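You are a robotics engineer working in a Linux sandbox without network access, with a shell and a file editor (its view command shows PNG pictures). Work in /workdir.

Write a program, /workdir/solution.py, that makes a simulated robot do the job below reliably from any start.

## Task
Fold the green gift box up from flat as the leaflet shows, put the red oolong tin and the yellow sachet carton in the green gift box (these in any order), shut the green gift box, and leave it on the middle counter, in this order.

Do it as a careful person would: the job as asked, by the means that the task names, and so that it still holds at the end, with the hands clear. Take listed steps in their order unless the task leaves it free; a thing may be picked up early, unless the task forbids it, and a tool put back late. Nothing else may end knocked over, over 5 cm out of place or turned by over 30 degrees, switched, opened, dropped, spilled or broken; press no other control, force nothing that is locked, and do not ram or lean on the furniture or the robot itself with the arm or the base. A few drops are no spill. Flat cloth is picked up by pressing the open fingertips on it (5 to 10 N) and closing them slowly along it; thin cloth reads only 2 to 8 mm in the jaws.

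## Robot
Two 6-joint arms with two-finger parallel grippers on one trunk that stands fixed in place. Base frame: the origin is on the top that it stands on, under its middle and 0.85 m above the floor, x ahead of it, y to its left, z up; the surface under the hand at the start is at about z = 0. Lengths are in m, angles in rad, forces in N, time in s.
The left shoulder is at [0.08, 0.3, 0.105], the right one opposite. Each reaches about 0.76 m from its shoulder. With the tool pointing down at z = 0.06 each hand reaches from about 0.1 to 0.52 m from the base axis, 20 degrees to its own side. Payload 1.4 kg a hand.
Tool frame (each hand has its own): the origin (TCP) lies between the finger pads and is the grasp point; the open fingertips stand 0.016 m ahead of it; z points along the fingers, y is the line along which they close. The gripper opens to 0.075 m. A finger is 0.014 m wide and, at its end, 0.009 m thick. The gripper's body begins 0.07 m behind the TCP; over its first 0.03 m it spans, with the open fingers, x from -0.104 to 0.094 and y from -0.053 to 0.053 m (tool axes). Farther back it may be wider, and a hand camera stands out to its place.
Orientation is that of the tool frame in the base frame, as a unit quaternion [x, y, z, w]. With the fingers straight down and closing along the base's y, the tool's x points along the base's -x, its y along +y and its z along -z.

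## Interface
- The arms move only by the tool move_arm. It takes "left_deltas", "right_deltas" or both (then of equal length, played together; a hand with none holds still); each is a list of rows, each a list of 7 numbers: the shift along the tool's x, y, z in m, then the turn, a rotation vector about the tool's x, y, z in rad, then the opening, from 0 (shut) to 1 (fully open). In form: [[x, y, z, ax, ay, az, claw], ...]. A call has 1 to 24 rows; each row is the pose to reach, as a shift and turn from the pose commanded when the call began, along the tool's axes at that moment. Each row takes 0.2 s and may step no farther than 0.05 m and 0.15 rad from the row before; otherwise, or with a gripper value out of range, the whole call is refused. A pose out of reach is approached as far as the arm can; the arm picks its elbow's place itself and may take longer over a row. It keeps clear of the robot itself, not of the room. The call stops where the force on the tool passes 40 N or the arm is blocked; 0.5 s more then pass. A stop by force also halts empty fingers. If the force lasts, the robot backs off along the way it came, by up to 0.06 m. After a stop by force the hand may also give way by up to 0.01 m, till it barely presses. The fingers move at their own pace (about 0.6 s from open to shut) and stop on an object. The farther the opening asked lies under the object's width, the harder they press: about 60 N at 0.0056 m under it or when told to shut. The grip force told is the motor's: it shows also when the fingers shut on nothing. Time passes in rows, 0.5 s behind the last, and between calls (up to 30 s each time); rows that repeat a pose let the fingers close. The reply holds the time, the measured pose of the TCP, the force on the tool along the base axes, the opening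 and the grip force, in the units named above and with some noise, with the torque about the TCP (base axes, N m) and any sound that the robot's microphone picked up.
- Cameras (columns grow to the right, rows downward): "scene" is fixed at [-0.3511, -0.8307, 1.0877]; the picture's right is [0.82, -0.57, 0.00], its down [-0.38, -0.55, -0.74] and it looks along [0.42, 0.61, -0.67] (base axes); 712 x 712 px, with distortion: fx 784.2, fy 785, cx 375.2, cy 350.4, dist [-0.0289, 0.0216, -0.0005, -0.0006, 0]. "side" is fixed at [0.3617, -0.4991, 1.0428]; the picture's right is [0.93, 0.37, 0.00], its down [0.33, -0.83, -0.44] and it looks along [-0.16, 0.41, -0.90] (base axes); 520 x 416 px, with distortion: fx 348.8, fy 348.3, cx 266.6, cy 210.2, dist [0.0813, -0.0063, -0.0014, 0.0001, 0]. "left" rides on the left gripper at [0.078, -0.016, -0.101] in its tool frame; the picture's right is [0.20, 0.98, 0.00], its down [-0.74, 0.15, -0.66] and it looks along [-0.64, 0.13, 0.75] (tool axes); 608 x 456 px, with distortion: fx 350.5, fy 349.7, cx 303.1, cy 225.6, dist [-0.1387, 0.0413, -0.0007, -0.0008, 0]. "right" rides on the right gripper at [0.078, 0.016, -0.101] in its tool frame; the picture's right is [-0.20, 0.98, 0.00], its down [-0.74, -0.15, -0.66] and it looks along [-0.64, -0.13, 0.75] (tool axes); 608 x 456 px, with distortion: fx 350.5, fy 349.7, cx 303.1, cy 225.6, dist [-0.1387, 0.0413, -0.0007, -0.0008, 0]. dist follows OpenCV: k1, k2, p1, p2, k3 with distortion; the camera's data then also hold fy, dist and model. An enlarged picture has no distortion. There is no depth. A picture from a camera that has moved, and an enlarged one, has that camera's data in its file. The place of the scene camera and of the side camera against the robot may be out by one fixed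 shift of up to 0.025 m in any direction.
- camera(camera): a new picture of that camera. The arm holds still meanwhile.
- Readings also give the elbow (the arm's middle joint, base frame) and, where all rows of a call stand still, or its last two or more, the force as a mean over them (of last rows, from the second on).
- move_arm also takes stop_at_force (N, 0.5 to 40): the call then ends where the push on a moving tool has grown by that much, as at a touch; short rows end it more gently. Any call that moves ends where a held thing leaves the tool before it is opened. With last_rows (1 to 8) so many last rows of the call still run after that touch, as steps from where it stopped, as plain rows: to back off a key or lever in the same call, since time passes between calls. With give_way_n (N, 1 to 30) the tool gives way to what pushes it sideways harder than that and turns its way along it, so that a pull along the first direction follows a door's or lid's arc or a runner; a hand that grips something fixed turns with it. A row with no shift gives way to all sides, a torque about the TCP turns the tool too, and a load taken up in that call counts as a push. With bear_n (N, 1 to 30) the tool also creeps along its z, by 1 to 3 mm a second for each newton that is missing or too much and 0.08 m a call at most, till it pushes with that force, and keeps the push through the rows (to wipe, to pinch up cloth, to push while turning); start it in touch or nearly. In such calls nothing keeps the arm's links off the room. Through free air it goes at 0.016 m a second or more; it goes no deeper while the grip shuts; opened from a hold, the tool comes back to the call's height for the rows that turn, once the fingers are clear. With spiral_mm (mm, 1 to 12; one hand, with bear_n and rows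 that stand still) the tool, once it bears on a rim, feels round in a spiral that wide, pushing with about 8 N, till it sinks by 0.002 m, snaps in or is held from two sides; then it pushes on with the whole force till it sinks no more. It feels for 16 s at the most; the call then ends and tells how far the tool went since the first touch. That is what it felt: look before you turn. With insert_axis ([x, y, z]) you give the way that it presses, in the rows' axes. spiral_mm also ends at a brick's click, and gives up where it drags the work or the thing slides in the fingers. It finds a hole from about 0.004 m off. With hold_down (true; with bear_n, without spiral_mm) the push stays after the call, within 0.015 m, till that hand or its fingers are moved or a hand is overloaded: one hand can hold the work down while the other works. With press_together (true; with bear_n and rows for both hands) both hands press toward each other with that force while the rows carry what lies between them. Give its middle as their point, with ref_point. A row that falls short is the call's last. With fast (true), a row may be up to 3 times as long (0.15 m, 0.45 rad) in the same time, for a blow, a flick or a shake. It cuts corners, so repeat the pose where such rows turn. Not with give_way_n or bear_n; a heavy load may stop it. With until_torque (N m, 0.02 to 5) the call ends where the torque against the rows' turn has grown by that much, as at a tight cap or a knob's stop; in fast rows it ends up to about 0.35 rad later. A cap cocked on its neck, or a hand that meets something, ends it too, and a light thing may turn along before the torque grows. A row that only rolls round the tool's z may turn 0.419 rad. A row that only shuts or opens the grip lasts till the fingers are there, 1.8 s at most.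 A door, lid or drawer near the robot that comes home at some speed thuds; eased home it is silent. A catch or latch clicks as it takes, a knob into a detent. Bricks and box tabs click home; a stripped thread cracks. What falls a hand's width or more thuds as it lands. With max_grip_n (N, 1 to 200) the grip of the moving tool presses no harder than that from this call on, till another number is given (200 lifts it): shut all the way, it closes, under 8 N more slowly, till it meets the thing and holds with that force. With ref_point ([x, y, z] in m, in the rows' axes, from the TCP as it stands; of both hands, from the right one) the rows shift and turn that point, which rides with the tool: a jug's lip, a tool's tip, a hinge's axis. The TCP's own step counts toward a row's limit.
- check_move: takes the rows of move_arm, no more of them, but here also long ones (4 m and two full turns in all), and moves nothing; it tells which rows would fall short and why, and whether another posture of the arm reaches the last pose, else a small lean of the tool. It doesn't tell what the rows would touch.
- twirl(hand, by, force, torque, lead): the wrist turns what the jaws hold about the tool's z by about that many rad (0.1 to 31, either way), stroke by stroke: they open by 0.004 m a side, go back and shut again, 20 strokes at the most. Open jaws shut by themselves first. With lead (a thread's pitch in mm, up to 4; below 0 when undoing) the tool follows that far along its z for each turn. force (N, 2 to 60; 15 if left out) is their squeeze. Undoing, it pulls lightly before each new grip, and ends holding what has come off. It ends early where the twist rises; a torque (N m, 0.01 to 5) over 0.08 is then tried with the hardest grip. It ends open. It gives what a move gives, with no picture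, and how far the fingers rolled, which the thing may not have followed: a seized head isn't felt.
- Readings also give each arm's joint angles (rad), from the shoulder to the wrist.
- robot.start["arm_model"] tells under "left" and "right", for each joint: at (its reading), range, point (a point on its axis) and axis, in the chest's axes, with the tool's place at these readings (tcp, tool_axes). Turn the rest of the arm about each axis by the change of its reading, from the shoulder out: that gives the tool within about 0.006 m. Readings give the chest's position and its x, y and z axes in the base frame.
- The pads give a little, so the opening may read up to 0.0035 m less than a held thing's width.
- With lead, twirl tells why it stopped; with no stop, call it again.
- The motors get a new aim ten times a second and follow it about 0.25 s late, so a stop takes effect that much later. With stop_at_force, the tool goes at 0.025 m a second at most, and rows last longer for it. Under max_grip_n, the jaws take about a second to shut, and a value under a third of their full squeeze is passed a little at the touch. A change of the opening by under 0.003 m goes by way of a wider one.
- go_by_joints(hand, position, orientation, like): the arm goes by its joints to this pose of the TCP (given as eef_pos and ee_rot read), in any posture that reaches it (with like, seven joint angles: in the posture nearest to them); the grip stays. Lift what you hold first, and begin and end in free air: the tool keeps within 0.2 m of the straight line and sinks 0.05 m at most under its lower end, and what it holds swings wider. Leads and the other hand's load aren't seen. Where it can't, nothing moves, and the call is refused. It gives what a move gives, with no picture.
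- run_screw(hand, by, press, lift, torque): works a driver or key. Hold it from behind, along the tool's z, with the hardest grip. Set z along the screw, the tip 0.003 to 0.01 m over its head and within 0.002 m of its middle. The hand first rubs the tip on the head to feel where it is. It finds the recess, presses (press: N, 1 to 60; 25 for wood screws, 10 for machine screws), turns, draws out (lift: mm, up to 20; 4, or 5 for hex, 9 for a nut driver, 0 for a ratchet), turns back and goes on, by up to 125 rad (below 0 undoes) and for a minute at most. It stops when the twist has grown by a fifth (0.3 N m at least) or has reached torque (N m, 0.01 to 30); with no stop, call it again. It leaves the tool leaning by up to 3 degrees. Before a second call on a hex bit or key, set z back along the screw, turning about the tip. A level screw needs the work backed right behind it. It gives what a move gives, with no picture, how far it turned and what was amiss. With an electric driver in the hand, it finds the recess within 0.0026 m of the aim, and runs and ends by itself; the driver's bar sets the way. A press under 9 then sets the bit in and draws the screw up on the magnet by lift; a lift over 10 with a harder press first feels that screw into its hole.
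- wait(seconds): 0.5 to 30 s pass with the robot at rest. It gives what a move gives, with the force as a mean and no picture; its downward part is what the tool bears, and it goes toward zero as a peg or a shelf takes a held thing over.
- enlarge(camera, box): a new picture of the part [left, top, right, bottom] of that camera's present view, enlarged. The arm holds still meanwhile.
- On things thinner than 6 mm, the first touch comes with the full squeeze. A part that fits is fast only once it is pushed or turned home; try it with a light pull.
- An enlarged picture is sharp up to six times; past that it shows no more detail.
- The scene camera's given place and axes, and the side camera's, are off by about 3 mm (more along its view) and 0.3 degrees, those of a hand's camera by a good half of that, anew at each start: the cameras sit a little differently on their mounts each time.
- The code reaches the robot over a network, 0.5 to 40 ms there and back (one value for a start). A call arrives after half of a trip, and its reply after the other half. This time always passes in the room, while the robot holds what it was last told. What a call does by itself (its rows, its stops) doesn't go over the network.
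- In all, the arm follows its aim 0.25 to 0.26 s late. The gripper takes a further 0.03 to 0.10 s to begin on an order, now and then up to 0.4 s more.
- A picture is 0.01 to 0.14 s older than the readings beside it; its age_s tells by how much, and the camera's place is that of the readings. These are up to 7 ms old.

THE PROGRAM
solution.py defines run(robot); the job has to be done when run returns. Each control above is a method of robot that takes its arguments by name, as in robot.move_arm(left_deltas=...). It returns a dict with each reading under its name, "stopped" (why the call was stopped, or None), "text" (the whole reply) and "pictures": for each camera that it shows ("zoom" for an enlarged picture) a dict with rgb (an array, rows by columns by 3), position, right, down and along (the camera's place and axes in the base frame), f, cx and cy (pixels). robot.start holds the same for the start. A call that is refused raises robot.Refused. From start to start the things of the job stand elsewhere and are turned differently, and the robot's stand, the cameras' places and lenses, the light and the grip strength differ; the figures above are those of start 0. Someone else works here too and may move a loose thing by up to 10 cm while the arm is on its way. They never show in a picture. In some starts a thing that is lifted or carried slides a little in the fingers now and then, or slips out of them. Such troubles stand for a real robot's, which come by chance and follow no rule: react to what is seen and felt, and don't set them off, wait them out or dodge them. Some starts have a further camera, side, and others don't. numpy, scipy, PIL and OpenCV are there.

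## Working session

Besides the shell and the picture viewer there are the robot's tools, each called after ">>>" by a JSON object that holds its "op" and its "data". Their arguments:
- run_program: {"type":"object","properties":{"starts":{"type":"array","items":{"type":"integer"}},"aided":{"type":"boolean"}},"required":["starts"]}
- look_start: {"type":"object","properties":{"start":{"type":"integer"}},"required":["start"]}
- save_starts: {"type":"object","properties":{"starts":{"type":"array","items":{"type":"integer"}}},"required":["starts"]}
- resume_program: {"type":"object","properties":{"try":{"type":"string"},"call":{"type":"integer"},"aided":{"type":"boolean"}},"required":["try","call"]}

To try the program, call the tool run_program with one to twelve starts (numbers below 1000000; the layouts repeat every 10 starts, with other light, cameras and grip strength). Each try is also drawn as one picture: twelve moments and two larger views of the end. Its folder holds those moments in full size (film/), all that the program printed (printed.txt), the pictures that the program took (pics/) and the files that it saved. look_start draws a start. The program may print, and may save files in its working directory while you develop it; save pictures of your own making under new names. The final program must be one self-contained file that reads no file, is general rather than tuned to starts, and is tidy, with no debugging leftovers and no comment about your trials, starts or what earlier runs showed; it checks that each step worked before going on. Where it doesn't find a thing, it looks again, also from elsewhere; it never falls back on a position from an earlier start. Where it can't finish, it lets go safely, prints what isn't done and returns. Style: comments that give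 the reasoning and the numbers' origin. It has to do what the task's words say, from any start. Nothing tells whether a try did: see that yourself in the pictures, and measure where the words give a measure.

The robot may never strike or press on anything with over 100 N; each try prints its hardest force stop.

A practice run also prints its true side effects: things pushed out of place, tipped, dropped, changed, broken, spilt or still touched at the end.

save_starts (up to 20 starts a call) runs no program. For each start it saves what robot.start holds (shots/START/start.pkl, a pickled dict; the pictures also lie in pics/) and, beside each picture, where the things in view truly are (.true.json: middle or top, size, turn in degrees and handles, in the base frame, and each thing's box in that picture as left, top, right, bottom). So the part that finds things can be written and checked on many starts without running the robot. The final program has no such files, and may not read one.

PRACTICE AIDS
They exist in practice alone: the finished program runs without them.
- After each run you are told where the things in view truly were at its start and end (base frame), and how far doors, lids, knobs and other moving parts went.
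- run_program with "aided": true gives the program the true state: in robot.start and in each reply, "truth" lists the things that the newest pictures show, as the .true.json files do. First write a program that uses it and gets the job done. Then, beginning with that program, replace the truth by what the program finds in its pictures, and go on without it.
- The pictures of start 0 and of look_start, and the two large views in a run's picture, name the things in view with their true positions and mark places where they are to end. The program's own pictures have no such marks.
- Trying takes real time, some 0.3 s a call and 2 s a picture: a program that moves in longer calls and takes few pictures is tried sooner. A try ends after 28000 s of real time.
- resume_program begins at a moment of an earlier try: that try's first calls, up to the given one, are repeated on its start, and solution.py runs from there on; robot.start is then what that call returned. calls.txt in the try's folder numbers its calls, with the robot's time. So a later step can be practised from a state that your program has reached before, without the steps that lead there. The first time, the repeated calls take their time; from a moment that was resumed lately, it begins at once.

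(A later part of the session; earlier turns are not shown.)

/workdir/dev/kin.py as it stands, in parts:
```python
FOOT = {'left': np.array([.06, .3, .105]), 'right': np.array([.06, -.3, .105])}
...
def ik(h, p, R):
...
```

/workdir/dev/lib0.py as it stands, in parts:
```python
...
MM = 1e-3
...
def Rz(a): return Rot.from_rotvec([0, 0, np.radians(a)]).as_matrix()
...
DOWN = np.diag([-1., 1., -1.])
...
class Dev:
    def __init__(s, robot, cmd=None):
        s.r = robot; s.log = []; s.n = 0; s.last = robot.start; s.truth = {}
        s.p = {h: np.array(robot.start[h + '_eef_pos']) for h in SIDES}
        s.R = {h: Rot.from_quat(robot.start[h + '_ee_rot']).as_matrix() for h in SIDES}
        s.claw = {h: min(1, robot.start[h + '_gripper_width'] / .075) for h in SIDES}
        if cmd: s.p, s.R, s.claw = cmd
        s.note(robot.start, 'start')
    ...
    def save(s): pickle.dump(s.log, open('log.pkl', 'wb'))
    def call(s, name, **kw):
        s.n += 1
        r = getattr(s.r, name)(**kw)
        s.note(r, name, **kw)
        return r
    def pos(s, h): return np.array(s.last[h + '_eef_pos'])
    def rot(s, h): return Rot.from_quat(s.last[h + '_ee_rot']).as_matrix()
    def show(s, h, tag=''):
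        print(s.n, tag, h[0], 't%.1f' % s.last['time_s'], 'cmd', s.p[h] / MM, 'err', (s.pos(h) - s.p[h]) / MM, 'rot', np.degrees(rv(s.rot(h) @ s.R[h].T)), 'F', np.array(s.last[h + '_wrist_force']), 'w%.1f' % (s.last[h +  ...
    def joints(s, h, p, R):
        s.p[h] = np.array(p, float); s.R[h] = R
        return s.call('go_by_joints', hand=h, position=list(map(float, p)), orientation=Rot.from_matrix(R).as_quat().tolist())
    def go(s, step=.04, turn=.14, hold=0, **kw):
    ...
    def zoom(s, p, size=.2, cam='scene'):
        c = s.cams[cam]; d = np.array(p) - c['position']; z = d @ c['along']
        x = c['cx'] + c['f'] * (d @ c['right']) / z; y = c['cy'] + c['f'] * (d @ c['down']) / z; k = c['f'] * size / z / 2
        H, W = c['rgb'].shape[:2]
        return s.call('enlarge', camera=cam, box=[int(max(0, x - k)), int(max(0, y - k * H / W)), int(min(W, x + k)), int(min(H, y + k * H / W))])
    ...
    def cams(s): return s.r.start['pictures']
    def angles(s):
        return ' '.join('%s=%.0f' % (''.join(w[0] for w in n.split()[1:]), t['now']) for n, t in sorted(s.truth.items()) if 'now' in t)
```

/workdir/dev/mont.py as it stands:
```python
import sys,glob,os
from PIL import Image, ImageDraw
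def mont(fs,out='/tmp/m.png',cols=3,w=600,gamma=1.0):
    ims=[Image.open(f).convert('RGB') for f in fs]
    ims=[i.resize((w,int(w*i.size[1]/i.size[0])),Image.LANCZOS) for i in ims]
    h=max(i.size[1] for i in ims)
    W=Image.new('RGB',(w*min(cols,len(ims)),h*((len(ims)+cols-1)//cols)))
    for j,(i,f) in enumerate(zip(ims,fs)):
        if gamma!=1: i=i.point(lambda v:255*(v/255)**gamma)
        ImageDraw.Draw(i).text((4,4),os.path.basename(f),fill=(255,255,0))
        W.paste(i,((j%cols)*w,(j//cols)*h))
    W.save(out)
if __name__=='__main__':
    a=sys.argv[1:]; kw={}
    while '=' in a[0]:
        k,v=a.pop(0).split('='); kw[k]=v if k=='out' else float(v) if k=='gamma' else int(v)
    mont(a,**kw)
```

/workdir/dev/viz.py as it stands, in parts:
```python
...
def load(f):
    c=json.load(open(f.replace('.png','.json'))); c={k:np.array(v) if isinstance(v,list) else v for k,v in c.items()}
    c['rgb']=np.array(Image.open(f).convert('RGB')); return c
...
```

View /tmp/m.png

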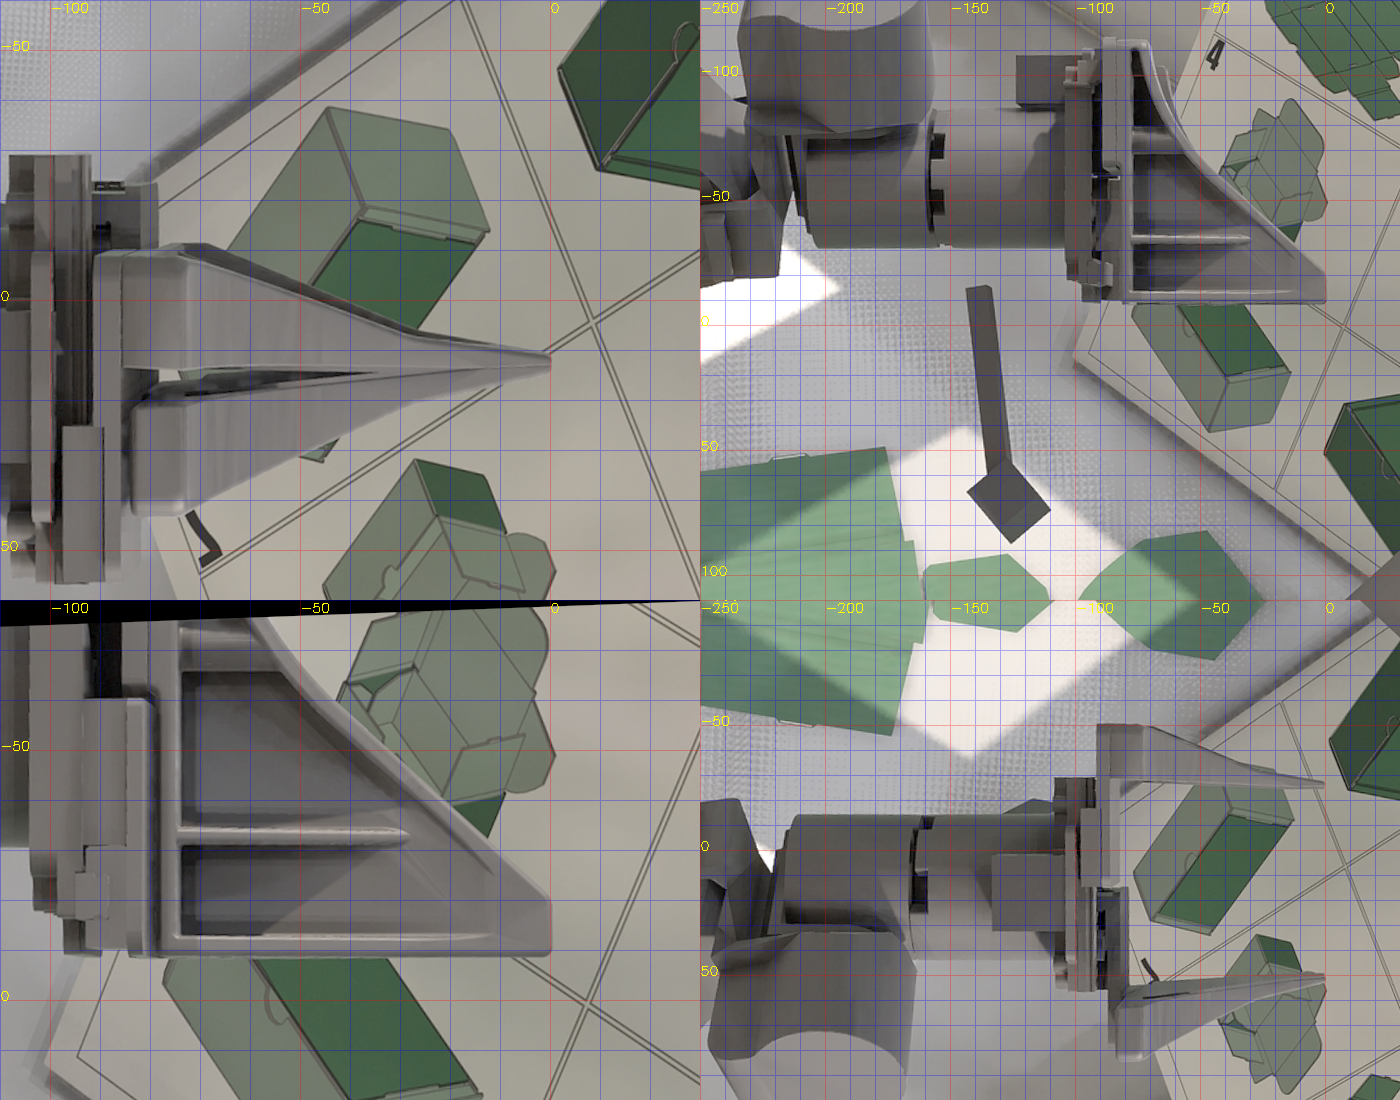

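View /tmp/m0.png

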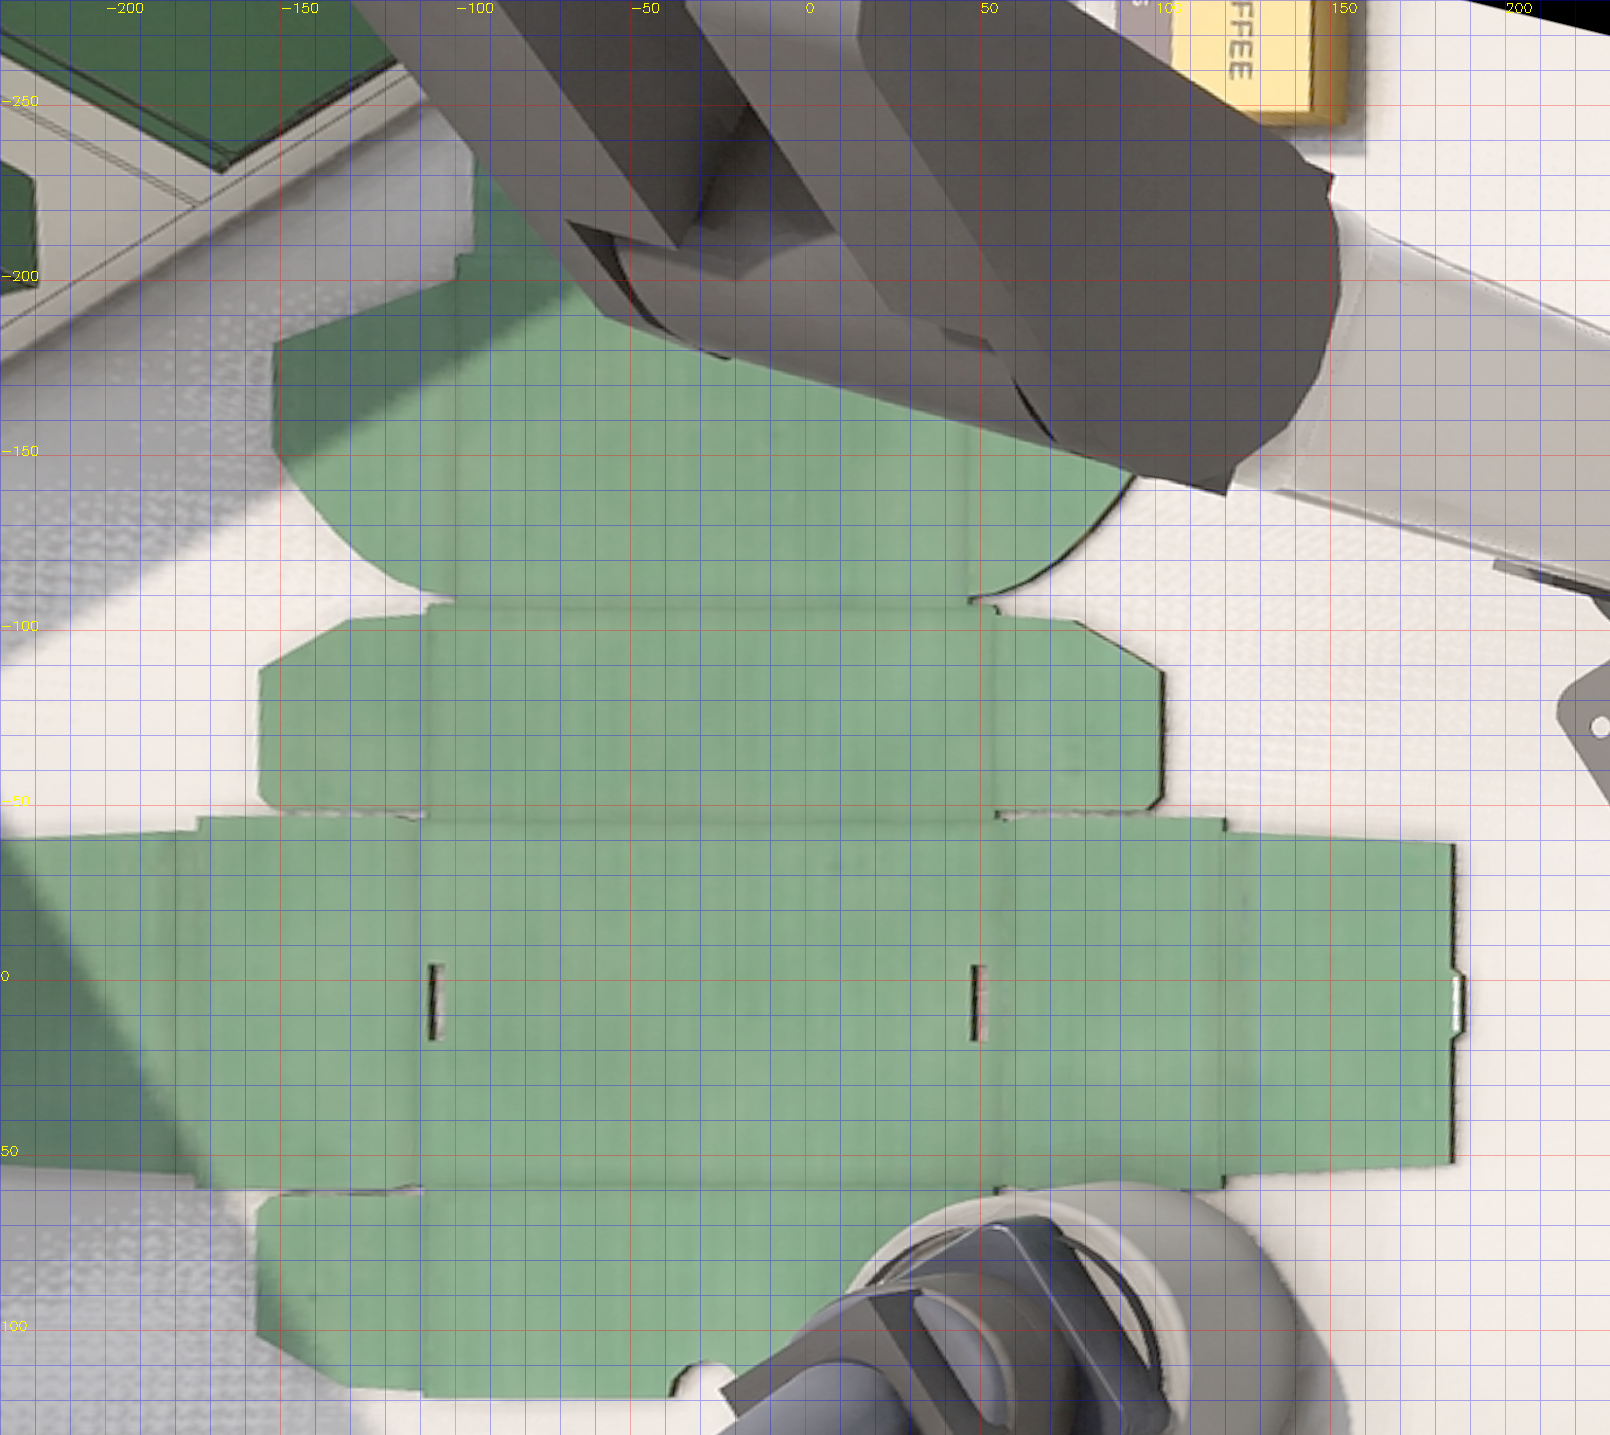

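```bash
cd /workdir/dev; cat >> lib0.py <<'E'
Z = np.array([0., 0., 1.])
def unit(v): return np.asarray(v, float) / np.linalg.norm(v)
def tool(z, x):
    z = unit(z); x = unit(x - z * (np.dot(x, z))); return np.c_[x, np.cross(z, x), z]
def lean(d, t):
    return unit(d) * np.sin(np.radians(t)) - Z * np.cos(np.radians(t))
def touch(d, h, tag='', deep=.003, step=.003):
    "down till the reading lags"
    e0 = d.pos(h)[2] - d.p[h][2]
    for i in range(20):
        z0 = d.pos(h)[2]
        d.go(**{h: [(d.p[h] - Z * step,)]})
        if d.pos(h)[2] - d.p[h][2] - e0 > deep: break
    d.show(h, tag)
E
cat > e3.py <<'E'
def run(robot):
    d = Dev(robot)
    try:
        b = d.truth['B']; a = b['yaw'] + 90; B = Rz(a); o = np.array(b['centre']); o[2] = 0
        W = lambda u, v, z=0: o + B @ np.array([u, v, z]) * MM
        U, V = B[:, 0], B[:, 1]
        R = Rz(70) @ DOWN
        d.joints('right', W(0, -30, 120), R); d.go(right=[(W(0, -30, 27), R, 0)]); d.show('right'); touch(d, 'right', 'hold', .004)
        best = None
        for sg in (1, -1):
            R = tool(lean(-V, 60), sg * U); tip = np.array([0, -np.sign(R[2, 1]) * .038, .016])
            q, m = ik('left', W(25, 230, 10) - R @ tip, R); print(sg, q * 57.3, m)
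            if best is None or m > best[0]: best = m, R, tip
        _, R, tip = best
        P = lambda *x: (W(*x) - R @ tip, R, 1)
        d.joints('left', *P(25, 225, 60)[:2]); d.go(left=[P(25, 225, 10)]); d.show('left'); touch(d, 'left', 'table', .002, .002)
        z = ((d.pos('left') + d.rot('left') @ tip)[2]) / MM; print('tip z', z)
        d.zoom(W(25, 210, 0), .15)
        for v in (215, 210, 205, 200, 195):
            d.go(left=[P(25, v, z - 1.5)], step=.003); d.show('left', v); d.zoom(W(25, 210, 0), .15); print(d.angles(), d.truth['B']['centre'])
        for dz in (5, 10, 20):
            d.go(left=[P(25, 195, z + dz)], step=.003); d.show('left', dz); d.zoom(W(25, 210, 0), .15); print(d.angles(), d.truth['B']['centre'])
        d.call('camera', camera='left')
    finally:
        d.save()
E
cat lib0.py kin.py e3.py > ../solution.py; cat > last.sh <<'E'
#!/bin/bash
# usage: last.sh [mont args]  -> montage of the last run's pictures
cd /workdir; d=$(ls -d runs/* | tail -1); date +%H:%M; python3 dev/mont.py gamma=0.6 "$@" $(ls $d/pics/*.png | grep -v /000_)
E
chmod +x last.sh
```

```text
(no output)
```

>>> {"op": "run_program", "data": {"starts": [1], "aided": true}}

```text
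start 1: the program crashed; ended at 6 s after 7 calls; force stops 0; side effects: gift box is still touched; picture: runs/006_start1/film.png
truly, at the start (base frame, m): green gift box middle [0.147, 0.045, 0.002], turned -122.0 degrees; red oolong tin middle [0.187, 0.395, 0.009], turned -172.0 degrees; green gift box inside top [0.15, 0.043, 0.003], turned -122.0 degrees; yellow sachet carton middle [0.318, -0.242, 0.009], turned 147.0 degrees; middle counter top [0.23, 0.02, 0.0], turned -90.0 degrees; green gift box tuck flap middle [0.349, -0.082, 0.002], turned to -0.0 degrees (shut 90.0, open 0.0); green gift box right lid wing middle [0.234, -0.121, 0.002], turned to 0.0 degrees (shut 90.0, open 0.0); green gift box left inner wall middle [0.243, 0.198, 0.002], turned to -0.0 degrees (shut 90.0, open 0.0); green gift box lid middle [0.285, -0.042, 0.002], turned to -0.0 degrees (shut 90.0, open 0.0); green gift box left wall top middle [0.226, 0.17, 0.002], turned to -0.0 degrees (shut 90.0, open 0.0); green gift box left front ear middle [0.133, 0.175, 0.002], turned to -0.0 degrees (shut 90.0, open 0.0); green gift box left outer wall middle [0.208, 0.141, 0.002], turned to -0.0 degrees (shut 90.0, open 0.0); green gift box right back ear middle [0.161, -0.085, 0.002], turned to 0.0 degrees (shut 90.0, open 0.0); green gift box left lid wing middle [0.335, 0.038, 0.002], turned to 0.0 degrees (shut 90.0, open 0.0); green gift box back wall middle [0.217, 0.001, 0.002], turned to -0.0 degrees (shut 90.0, open 0.0); green gift box left back ear middle [0.27, 0.089, 0.002], turned to 0.0 degrees (shut 90.0, open 0.0)
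truly, at the end (base frame, m): green gift box middle [0.147, 0.045, 0.002], turned -122.0 degrees; red oolong tin middle [0.187, 0.395, 0.009], turned -172.0 degrees; green gift box inside top [0.15, 0.043, 0.003], turned -122.0 degrees; yellow sachet carton middle [0.318, -0.242, 0.009], turned 147.0 degrees; middle counter top [0.23, 0.02, 0.0], turned -90.0 degrees; green gift box back wall middle [0.217, 0.001, 0.002], turned to 0.0 degrees (shut 90.0, open 0.0); green gift box right outer wall middle [0.086, -0.052, 0.002], turned to 0.0 degrees (shut 90.0, open 0.0); green gift box right back ear middle [0.161, -0.085, 0.002], turned to 0.0 degrees (shut 90.0, open 0.0); green gift box front wall middle [0.078, 0.088, 0.002], turned to 0.0 degrees (shut 90.0, open 0.0); green gift box right wall top middle [0.068, -0.08, 0.002], turned to -0.0 degrees (shut 90.0, open 0.0); green gift box right front ear middle [0.024, 0.001, 0.002], turned to 0.0 degrees (shut 90.0, open 0.0); green gift box right inner wall middle [0.051, -0.108, 0.002], turned to -0.0 degrees (shut 90.0, open 0.0); green gift box left outer wall middle [0.208, 0.141, 0.002], turned to 0.0 degrees (shut 90.0, open 0.0); green gift box left back ear middle [0.27, 0.089, 0.002], turned to 0.0 degrees (shut 90.0, open 0.0); green gift box lid middle [0.285, -0.042, 0.002], turned to -0.0 degrees (shut 90.0, open 0.0); green gift box right lid wing middle [0.234, -0.121, 0.002], turned to 0.0 degrees (shut 90.0, open 0.0)
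truly, parts that move: green gift box tuck flap turns from 90 (shut) to 0 (open) degrees: -0 at the start, -0 to -0 on the way, -0 at the end; green gift box right lid wing turns from 90 (shut) to 0 (open) degrees: 0 at the start, 0 to 0 on the way, 0 at the end; green gift box left inner wall turns from 90 (shut) to 0 (open) degrees: -0 at the start, -0 to -0 on the way, -0 at the end; green gift box lid turns from 90 (shut) to 0 (open) degrees: -0 at the start, -0 to -0 on the way, -0 at the end; green gift box left wall top turns from 90 (shut) to 0 (open) degrees: -0 at the start, -0 to -0 on the way, -0 at the end; green gift box left front ear turns from 90 (shut) to 0 (open) degrees: -0 at the start, -0 to -0 on the way, 0 at the end; green gift box left outer wall turns from 90 (shut) to 0 (open) degrees: -0 at the start, -0 to -0 on the way, 0 at the end; green gift box right back ear turns from 90 (shut) to 0 (open) degrees: 0 at the start, 0 to 0 on the way, 0 at the end
2  r t2.8 cmd [131.1  19.6  27. ] err [-3.  -6.9  3.3] rot [-1.   0.6  0.5] F [-1.4 -0.9  2.3] w0.1 
6 hold r t5.8 cmd [131.1  19.6  15. ] err [-1.8 -2.   8.1] rot [0.1 0.2 0.3] F [ 0.7  3.8 20.6] w0.1 
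1 [  14.3   26.6  116.7   88.1   36.8 -115.5] -0.0009438670103072422
-1 [ 3.6 36.8 98.1 90.4 44.8 55.1] -0.04161963968068738
Traceback (most recent call last):
  File "solution.py", line 132, in run
    d.joints('left', *P(25, 225, 60)[:2]); d.go(left=[P(25, 225, 10)]); d.show('left'); touch(d, 'left', 'table', .002, .002)
    ~~~~~~~~^^^^^^^^^^^^^^^^^^^^^^^^^^^^^
  File "solution.py", line 39, in joints
    return s.call('go_by_joints', hand=h, position=list(map(float, p)), orientation=Rot.from_matrix(R).as_quat().tolist())
           ~~~~~~^^^^^^^^^^^^^^^^^^^^^^^^^^^^^^^^^^^^^^^^^^^^^^^^^^^^^^^^^^^^^^^^^^^^^^^^^^^^^^^^^^^^^^^^^^^^^^^^^^^^^^^^^
  File "solution.py", line 30, in call
    r = getattr(s.r, name)(**kw)
Refused: it found no way there; nothing moved
```

```bash
cd /workdir; dev/last.sh cols=5 w=360; head -8 runs/006*/printed.txt
```

```text
08:50
2  r t2.8 cmd [131.1  19.6  27. ] err [-3.  -6.9  3.3] rot [-1.   0.6  0.5] F [-1.4 -0.9  2.3] w0.1 
6 hold r t5.8 cmd [131.1  19.6  15. ] err [-1.8 -2.   8.1] rot [0.1 0.2 0.3] F [ 0.7  3.8 20.6] w0.1 
1 [  14.3   26.6  116.7   88.1   36.8 -115.5] -0.0009438670103072422
-1 [ 3.6 36.8 98.1 90.4 44.8 55.1] -0.04161963968068738
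Traceback (most recent call last):
  File "/workdir/dev/mont.py", line 15, in <module>
    while '=' in a[0]:
                 ~^^^
IndexError: list index out of range
```

View /tmp/m.png

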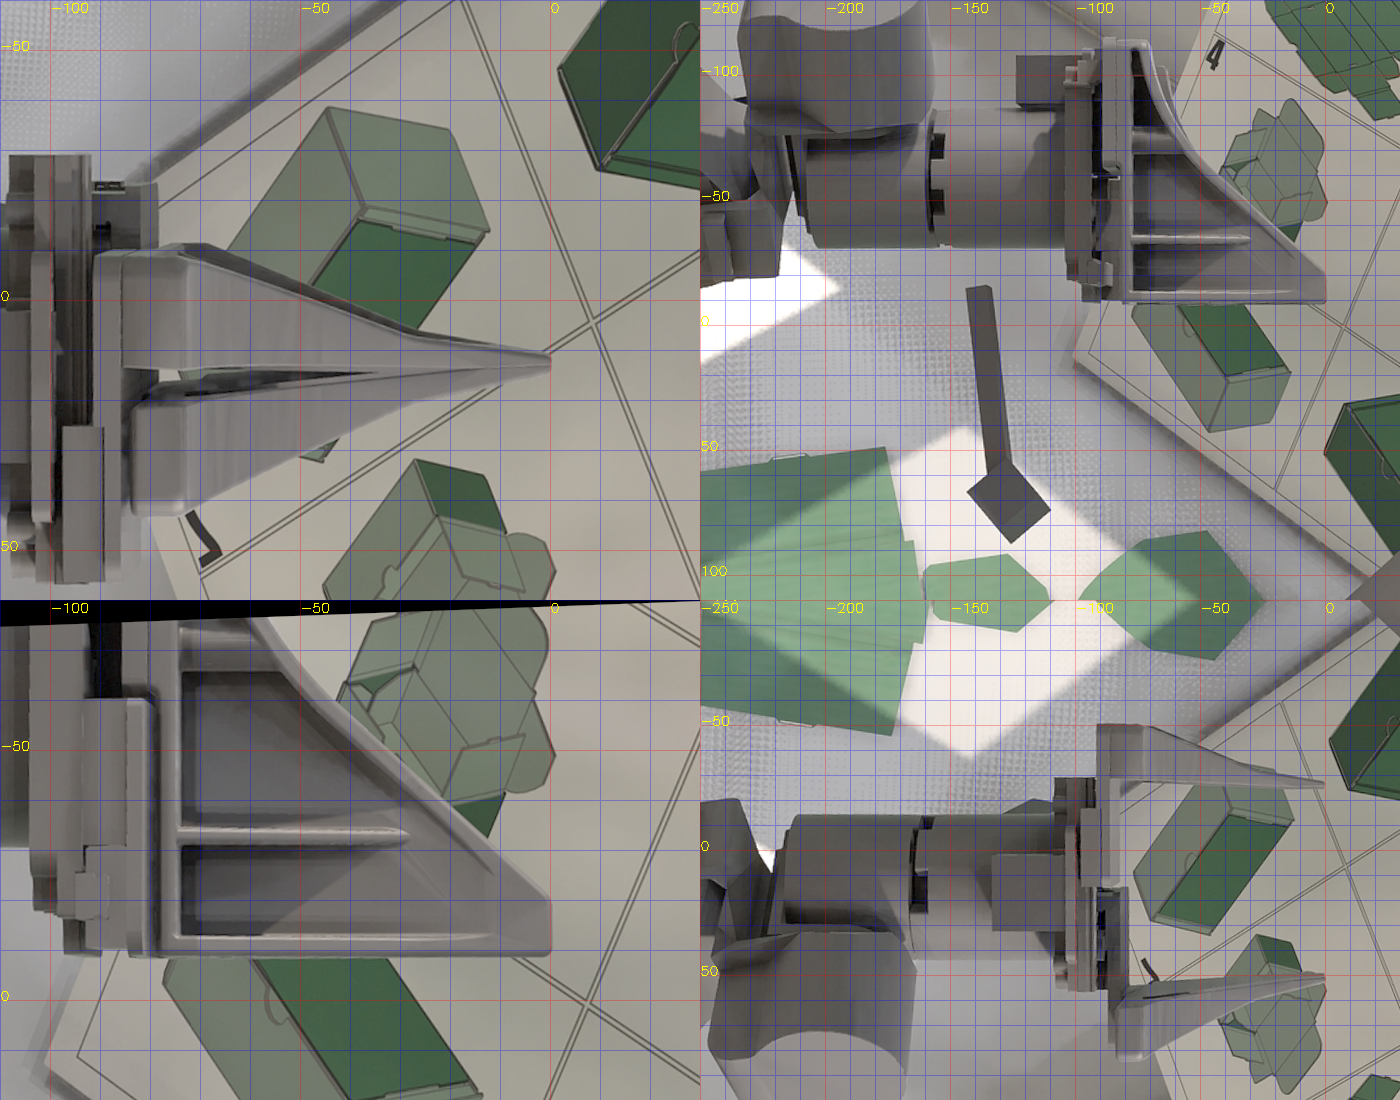

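```bash
cd /workdir/dev; sed -i 's#^cd /workdir;#rm -f /tmp/m.png; cd /workdir;#' last.sh
cat > dry.py <<'E'
"kinematic dry run of ../solution.py: reports rows out of reach"
import sys,pickle,json,glob,runpy,os,numpy as np
from scipy.spatial.transform import Rotation as Rot
exec(open('/workdir/dev/kin.py').read())
class Robot:
    class Refused(Exception): pass
    def __init__(s,st):
        s.start=pickle.load(open(f'/workdir/shots/{st}/start.pkl','rb'))
        th={}
        for f in glob.glob(f'/workdir/shots/{st}/pics/*.true.json'):
            for t in json.load(open(f))['things']: th[t['name']]=t
        s.start['truth']=list(th.values()); s.n=0
        s.P={h:(np.array(s.start[h+'_eef_pos']),Rot.from_quat(s.start[h+'_ee_rot']).as_matrix(),1) for h in FOOT}
    def rep(s):
        r={k:v for k,v in s.start.items()}; r['pictures']={}
        for h,(p,R,c) in s.P.items():
            low=min((p+R@[0,y*.0375*c,.016])[2] for y in(-1,1))
            r[h+'_eef_pos']=list(p+[0,0,max(0,-low)]); r[h+'_ee_rot']=list(Rot.from_matrix(R).as_quat()); r[h+'_gripper_width']=c*.075
        return r
    def chk(s,h,p,R):
        q,m=ik(h,p,R)
        if m<0.02: print('!!! call',s.n,h,np.round(p*1e3),np.round(q*57.3),round(m,2))
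    def go_by_joints(s,hand,position,orientation,**k):
        s.n+=1; s.P[hand]=(np.array(position),Rot.from_quat(orientation).as_matrix(),s.P[hand][2]); s.chk(hand,*s.P[hand][:2]); return s.rep()
    def move_arm(s,**k):
        s.n+=1
        for h in FOOT:
            p,R,_=s.P[h]
            for r in k.get(h+'_deltas',[]):
                s.P[h]=(p+R@r[:3],R@Rot.from_rotvec(r[3:6]).as_matrix(),r[6]); s.chk(h,*s.P[h][:2])
        return s.rep()
    def __getattr__(s,n):
        def f(**k): s.n+=1; return s.rep()
        return f
os.chdir('/tmp'); runpy.run_path('/workdir/solution.py')['run'](Robot(int(sys.argv[1])))
E
python3 - <<'E'
s=open('e3.py').read()
s=s.replace("lean(-V, 60)","lean(-V+.35*U, 55)").replace("sg * U)","sg * np.cross(-V+.35*U,Z))").replace("P(25, 225, 60)[:2]); d.go(","(W(25,225,80),Rz(-20)@DOWN)); d.go(").replace("left=[P(25, 225, 10)]","left=[P(25,225,25),P(25, 225, 10)]")
open('e3.py','w').write(s)
E
cat lib0.py kin.py e3.py > ../solution.py; python3 dry.py 1 | grep -E '!!!|^-?1 \['
```

```text
1 [  7.9  23.3 113.   70.4  50.1  33.2] 0.307628286531723
-1 [  15.8   10.6  131.9   71.9   46.  -136.6] -0.32381300583478767
```

>>> {"op": "run_program", "data": {"starts": [1], "aided": true}}

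```text
start 1: the program ran to its end; ended at 21 s after 29 calls; force stops 1, the hardest at 41 N; side effects: gift box is still touched; picture: runs/007_start1/film.png
truly, at the start (base frame, m): green gift box middle [0.147, 0.045, 0.002], turned -122.0 degrees; red oolong tin middle [0.187, 0.395, 0.009], turned -172.0 degrees; green gift box inside top [0.15, 0.043, 0.003], turned -122.0 degrees; yellow sachet carton middle [0.318, -0.242, 0.009], turned 147.0 degrees; middle counter top [0.23, 0.02, 0.0], turned -90.0 degrees; green gift box tuck flap middle [0.349, -0.082, 0.002], turned to -0.0 degrees (shut 90.0, open 0.0); green gift box right lid wing middle [0.234, -0.121, 0.002], turned to 0.0 degrees (shut 90.0, open 0.0); green gift box left inner wall middle [0.243, 0.198, 0.002], turned to -0.0 degrees (shut 90.0, open 0.0); green gift box lid middle [0.285, -0.042, 0.002], turned to -0.0 degrees (shut 90.0, open 0.0); green gift box left wall top middle [0.226, 0.17, 0.002], turned to -0.0 degrees (shut 90.0, open 0.0); green gift box left front ear middle [0.133, 0.175, 0.002], turned to -0.0 degrees (shut 90.0, open 0.0); green gift box left outer wall middle [0.208, 0.141, 0.002], turned to -0.0 degrees (shut 90.0, open 0.0); green gift box right back ear middle [0.161, -0.085, 0.002], turned to 0.0 degrees (shut 90.0, open 0.0); green gift box left lid wing middle [0.335, 0.038, 0.002], turned to 0.0 degrees (shut 90.0, open 0.0); green gift box back wall middle [0.217, 0.001, 0.002], turned to -0.0 degrees (shut 90.0, open 0.0); green gift box left back ear middle [0.27, 0.089, 0.002], turned to 0.0 degrees (shut 90.0, open 0.0)
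truly, at the end (base frame, m): green gift box middle [0.147, 0.045, 0.002], turned -122.0 degrees; red oolong tin middle [0.187, 0.395, 0.009], turned -172.0 degrees; green gift box inside top [0.15, 0.043, 0.003], turned -122.0 degrees; yellow sachet carton middle [0.318, -0.242, 0.009], turned 147.0 degrees; middle counter top [0.23, 0.02, 0.0], turned -90.0 degrees; green gift box left inner wall middle [0.243, 0.198, 0.002], turned to -0.0 degrees (shut 90.0, open 0.0); green gift box back wall middle [0.217, 0.001, 0.002], turned to 0.0 degrees (shut 90.0, open 0.0); green gift box right outer wall middle [0.086, -0.052, 0.002], turned to 0.0 degrees (shut 90.0, open 0.0); green gift box left wall top middle [0.226, 0.17, 0.002], turned to -0.0 degrees (shut 90.0, open 0.0); green gift box right back ear middle [0.161, -0.085, 0.002], turned to 0.0 degrees (shut 90.0, open 0.0); green gift box front wall middle [0.078, 0.088, 0.002], turned to 0.0 degrees (shut 90.0, open 0.0); green gift box left outer wall middle [0.208, 0.141, 0.002], turned to 0.0 degrees (shut 90.0, open 0.0); green gift box right wall top middle [0.068, -0.08, 0.002], turned to -0.0 degrees (shut 90.0, open 0.0); green gift box right front ear middle [0.024, 0.001, 0.002], turned to 0.0 degrees (shut 90.0, open 0.0); green gift box left back ear middle [0.27, 0.089, 0.002], turned to 0.0 degrees (shut 90.0, open 0.0); green gift box right inner wall middle [0.051, -0.108, 0.002], turned to -0.0 degrees (shut 90.0, open 0.0)
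truly, parts that move: green gift box tuck flap turns from 90 (shut) to 0 (open) degrees: -0 at the start, -0 to -0 on the way, -0 at the end; green gift box right lid wing turns from 90 (shut) to 0 (open) degrees: 0 at the start, 0 to 0 on the way, 0 at the end; green gift box left inner wall turns from 90 (shut) to 0 (open) degrees: -0 at the start, -0 to -0 on the way, -0 at the end; green gift box lid turns from 90 (shut) to 0 (open) degrees: -0 at the start, -0 to -0 on the way, -0 at the end; green gift box left wall top turns from 90 (shut) to 0 (open) degrees: -0 at the start, -0 to -0 on the way, -0 at the end; green gift box left front ear turns from 90 (shut) to 0 (open) degrees: -0 at the start, -0 to -0 on the way, 0 at the end; green gift box left outer wall turns from 90 (shut) to 0 (open) degrees: -0 at the start, -0 to -0 on the way, 0 at the end; green gift box right back ear turns from 90 (shut) to 0 (open) degrees: 0 at the start, 0 to 0 on the way, 0 at the end
2  r t2.8 cmd [131.1  19.6  27. ] err [-3.  -6.9  3.3] rot [-1.   0.6  0.5] F [-1.4 -0.9  2.3] w0.1 
6 hold r t5.8 cmd [131.1  19.6  15. ] err [-1.8 -2.   8.1] rot [0.1 0.2 0.3] F [ 0.7  3.8 20.6] w0.1 
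1 [  7.9  23.3 113.   70.4  50.1  33.2] 0.307628286531723
-1 [  15.8   10.6  131.9   71.9   46.  -136.6] -0.32381300583478767
8  l t9.2 cmd [285.5 214.1  50.3] err [-0.7  1.7  0.9] rot [ 0.9  0.7 -0.1] F [-0.5 -0.5  2.5] w74.9 
11 table l t11.4 cmd [285.5 214.1  44.3] err [-1.   1.3  2.9] rot [0.3 0.8 0.1] F [0.3 0.3 5.5] w74.8 
tip z 6.918574612207136
13 215 l t12.8 cmd [280.2 205.6  45.7] err [0.7 3.9 1.3] rot [ 0.8 -0.5 -0.3] F [5.7 9.8 6.6] w74.8 
bw=0 fw=0 lbe=0 lfe=0 liw=-0 llw=0 low=0 lwt=-0 l=-0 rbe=0 riw=-0 rlw=0 row=0 rwt=-0 tf=-0 [0.147, 0.045, 0.002]
15 210 l t13.8 cmd [277.6 201.4  45.7] err [1.9 6.1 0.3] rot [ 1.4 -0.7 -0.3] F [ 6.7 15.1 13. ] w74.7 
bw=0 fw=0 lbe=0 lfe=0 liw=-0 llw=0 low=0 lwt=-0 l=-0 rbe=0 riw=-0 rlw=0 row=0 rwt=-0 tf=-0 [0.147, 0.045, 0.002]
17 205 l t14.8 cmd [274.9 197.1  45.7] err [ 2.1  8.4 -0.4] rot [ 1.9 -0.7 -0.4] F [ 8.9 16.4 15.9] w74.8 
bw=0 fw=0 lbe=0 lfe=0 liw=-0 llw=0 low=0 lwt=-0 l=-0 rbe=0 riw=-0 rlw=0 row=0 rwt=-0 tf=-0 [0.147, 0.045, 0.002]
19 200 l t15.8 cmd [272.3 192.9  45.7] err [ 3.7 11.4 -0.9] rot [ 2.9 -1.7 -0.6] F [10.1 20.9 22.4] w74.8 
bw=0 fw=0 lbe=0 lfe=0 liw=-0 llw=0 low=0 lwt=-0 l=-0 rbe=0 riw=-0 rlw=0 row=0 rwt=-0 tf=-0 [0.147, 0.045, 0.002]
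21 195 l t17.1 cmd [269.6 188.6  45.7] err [ 8.1 15.9 -0.2] rot [ 4.3 -2.8 -0.5] F [4.6 5.  9.4] w74.5 stopped in row 2 (left hand): the force on the tool passed its limit at 41 N (the readings are from after the stop); the commanded pose is now the measured one
bw=0 fw=0 lbe=0 lfe=0 liw=-0 llw=0 low=0 lwt=-0 l=-0 rbe=0 riw=-0 rlw=0 row=0 rwt=-0 tf=-0 [0.147, 0.045, 0.002]
23 5 l t18.3 cmd [269.6 188.6  52.2] err [ 5.6 15.4 -3.8] rot [ 4.3 -2.5 -0.8] F [ 2.9  1.2 -2.8] w75.0 
bw=0 fw=0 lbe=0 lfe=0 liw=-0 llw=0 low=0 lwt=-0 l=-0 rbe=0 riw=-0 rlw=0 row=0 rwt=-0 tf=-0 [0.147, 0.045, 0.002]
25 10 l t19.3 cmd [269.6 188.6  57.2] err [ 5.2 14.9 -3.5] rot [ 4.3 -2.5 -0.8] F [ 0.6  1.5 -3.5] w75.0 
bw=0 fw=0 lbe=0 lfe=0 liw=-0 llw=0 low=0 lwt=-0 l=-0 rbe=0 riw=-0 rlw=0 row=0 rwt=-0 tf=-0 [0.147, 0.045, 0.002]
27 20 l t20.7 cmd [269.6 188.6  67.2] err [ 5.4 15.  -3.1] rot [ 4.3 -2.5 -0.8] F [ 0.4 -0.4 -3.6] w75.0 
bw=0 fw=0 lbe=0 lfe=0 liw=-0 llw=0 low=0 lwt=-0 l=-0 rbe=0 riw=-0 rlw=0 row=0 rwt=-0 tf=-0 [0.147, 0.045, 0.002]
```

```bash
cd /workdir; dev/last.sh cols=5 w=360; head -8 runs/007*/printed.txt
```

```text
08:52
2  r t2.8 cmd [131.1  19.6  27. ] err [-3.  -6.9  3.3] rot [-1.   0.6  0.5] F [-1.4 -0.9  2.3] w0.1 
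6 hold r t5.8 cmd [131.1  19.6  15. ] err [-1.8 -2.   8.1] rot [0.1 0.2 0.3] F [ 0.7  3.8 20.6] w0.1 
1 [  7.9  23.3 113.   70.4  50.1  33.2] 0.307628286531723
-1 [  15.8   10.6  131.9   71.9   46.  -136.6] -0.32381300583478767
8  l t9.2 cmd [285.5 214.1  50.3] err [-0.7  1.7  0.9] rot [ 0.9  0.7 -0.1] F [-0.5 -0.5  2.5] w74.9 
11 table l t11.4 cmd [285.5 214.1  44.3] err [-1.   1.3  2.9] rot [0.3 0.8 0.1] F [0.3 0.3 5.5] w74.8 
tip z 6.918574612207136
13 215 l t12.8 cmd [280.2 205.6  45.7] err [0.7 3.9 1.3] rot [ 0.8 -0.5 -0.3] F [5.7 9.8 6.6] w74.8 
```

View /tmp/m.png

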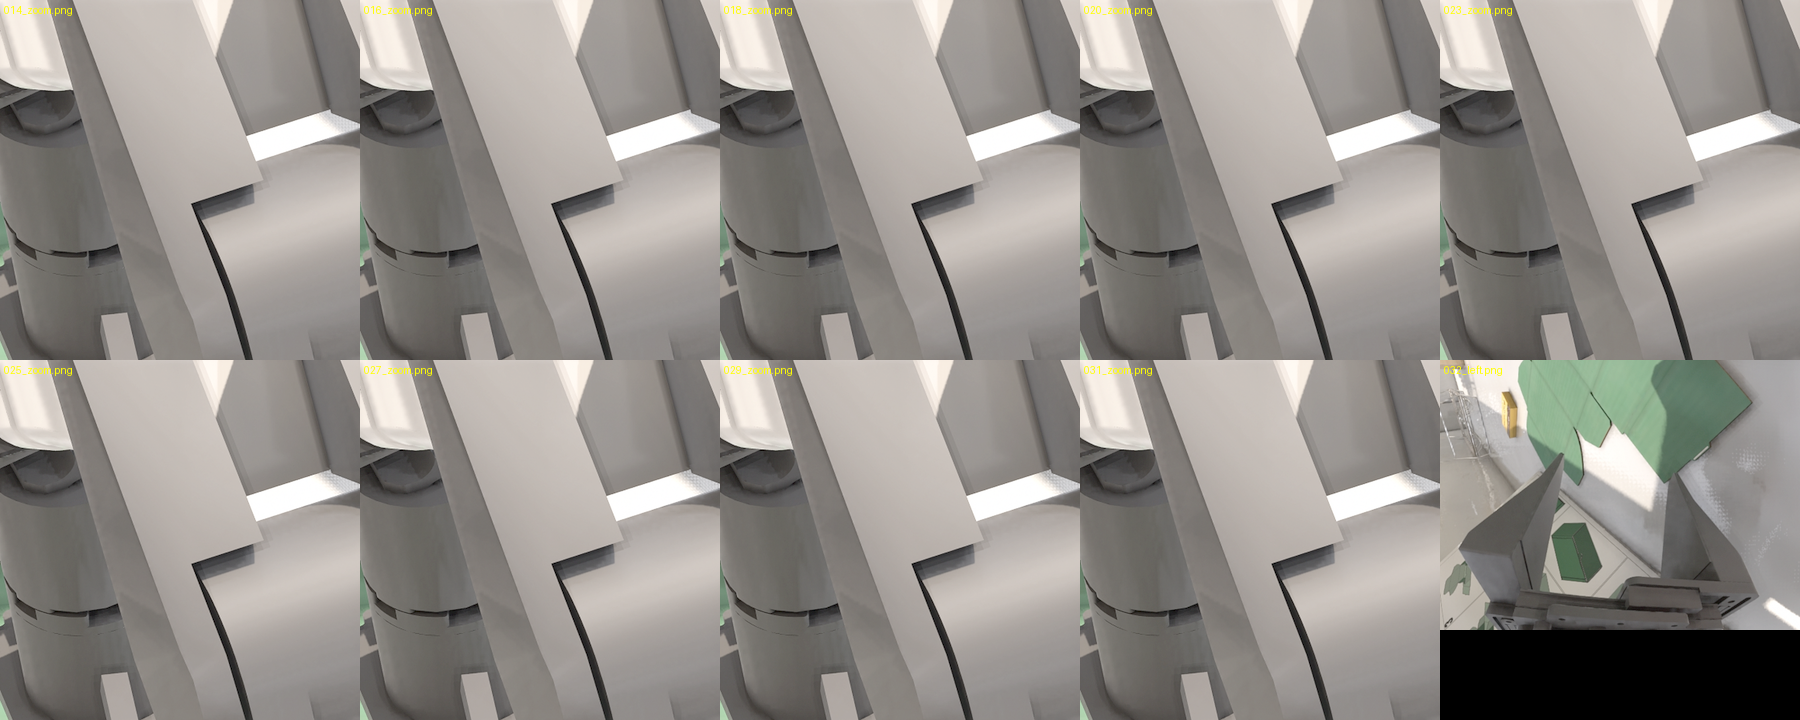

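```bash
cd /workdir/dev; cat >> lib0.py <<'E'
def zoomh(d, h, loc, k=60):
    c = d.cams[h]; p0 = np.array(d.r.start[h + '_eef_pos']); R0 = Rot.from_quat(d.r.start[h + '_ee_rot']).as_matrix()
    v = p0 + R0 @ loc - c['position']; z = v @ c['along']
    x = c['cx'] + c['f'] * (v @ c['right']) / z; y = c['cy'] + c['f'] * (v @ c['down']) / z
    return d.call('enlarge', camera=h, box=[int(x - k), int(y - k * .75), int(x + k), int(y + k * .75)])
E
cat > e3.py <<'E'
def run(robot):
    d = Dev(robot)
    try:
        b = d.truth['B']; a = b['yaw'] + 90; B = Rz(a); o = np.array(b['centre']); o[2] = 0
        W = lambda u, v, z=0: o + B @ np.array([u, v, z]) * MM
        U, V = B[:, 0], B[:, 1]
        R = Rz(70) @ DOWN
        d.joints('right', W(0, -30, 120), R); d.go(right=[(W(0, -30, 27), R, 0)]); d.show('right'); touch(d, 'right', 'hold', .002)
        R = tool(lean(-V, 12), -U); tip = np.array([0, -np.sign(R[2, 1]) * .038, .016])
        P = lambda *x: (W(*x) - R @ tip, R, 1)
        d.joints('left', *P(25, 222, 60)[:2]); d.go(left=[P(25, 222, 10)]); d.show('left'); touch(d, 'left', 'table', .002, .002)
        z = ((d.pos('left') + d.rot('left') @ tip)[2]) / MM; print('tip z', z)
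        zoomh(d, 'left', tip)
        for v in (218, 214, 210, 206, 202):
            d.go(left=[P(25, v, z + .5)], step=.003); d.show('left', v); zoomh(d, 'left', tip); print(d.angles(), d.truth['B']['centre'])
        for dz, v in ((5, 202), (10, 202), (20, 200), (30, 195), (45, 185), (60, 170)):
            d.go(left=[P(25, v, z + dz)], step=.003); d.show('left', dz); zoomh(d, 'left', tip, 100); print(d.angles(), d.truth['B']['centre'])
    finally:
        d.save()
E
cat lib0.py kin.py e3.py > ../solution.py; python3 dry.py 1 | grep -E '!!!|^-?1 \['
```

```text
(no output)
```

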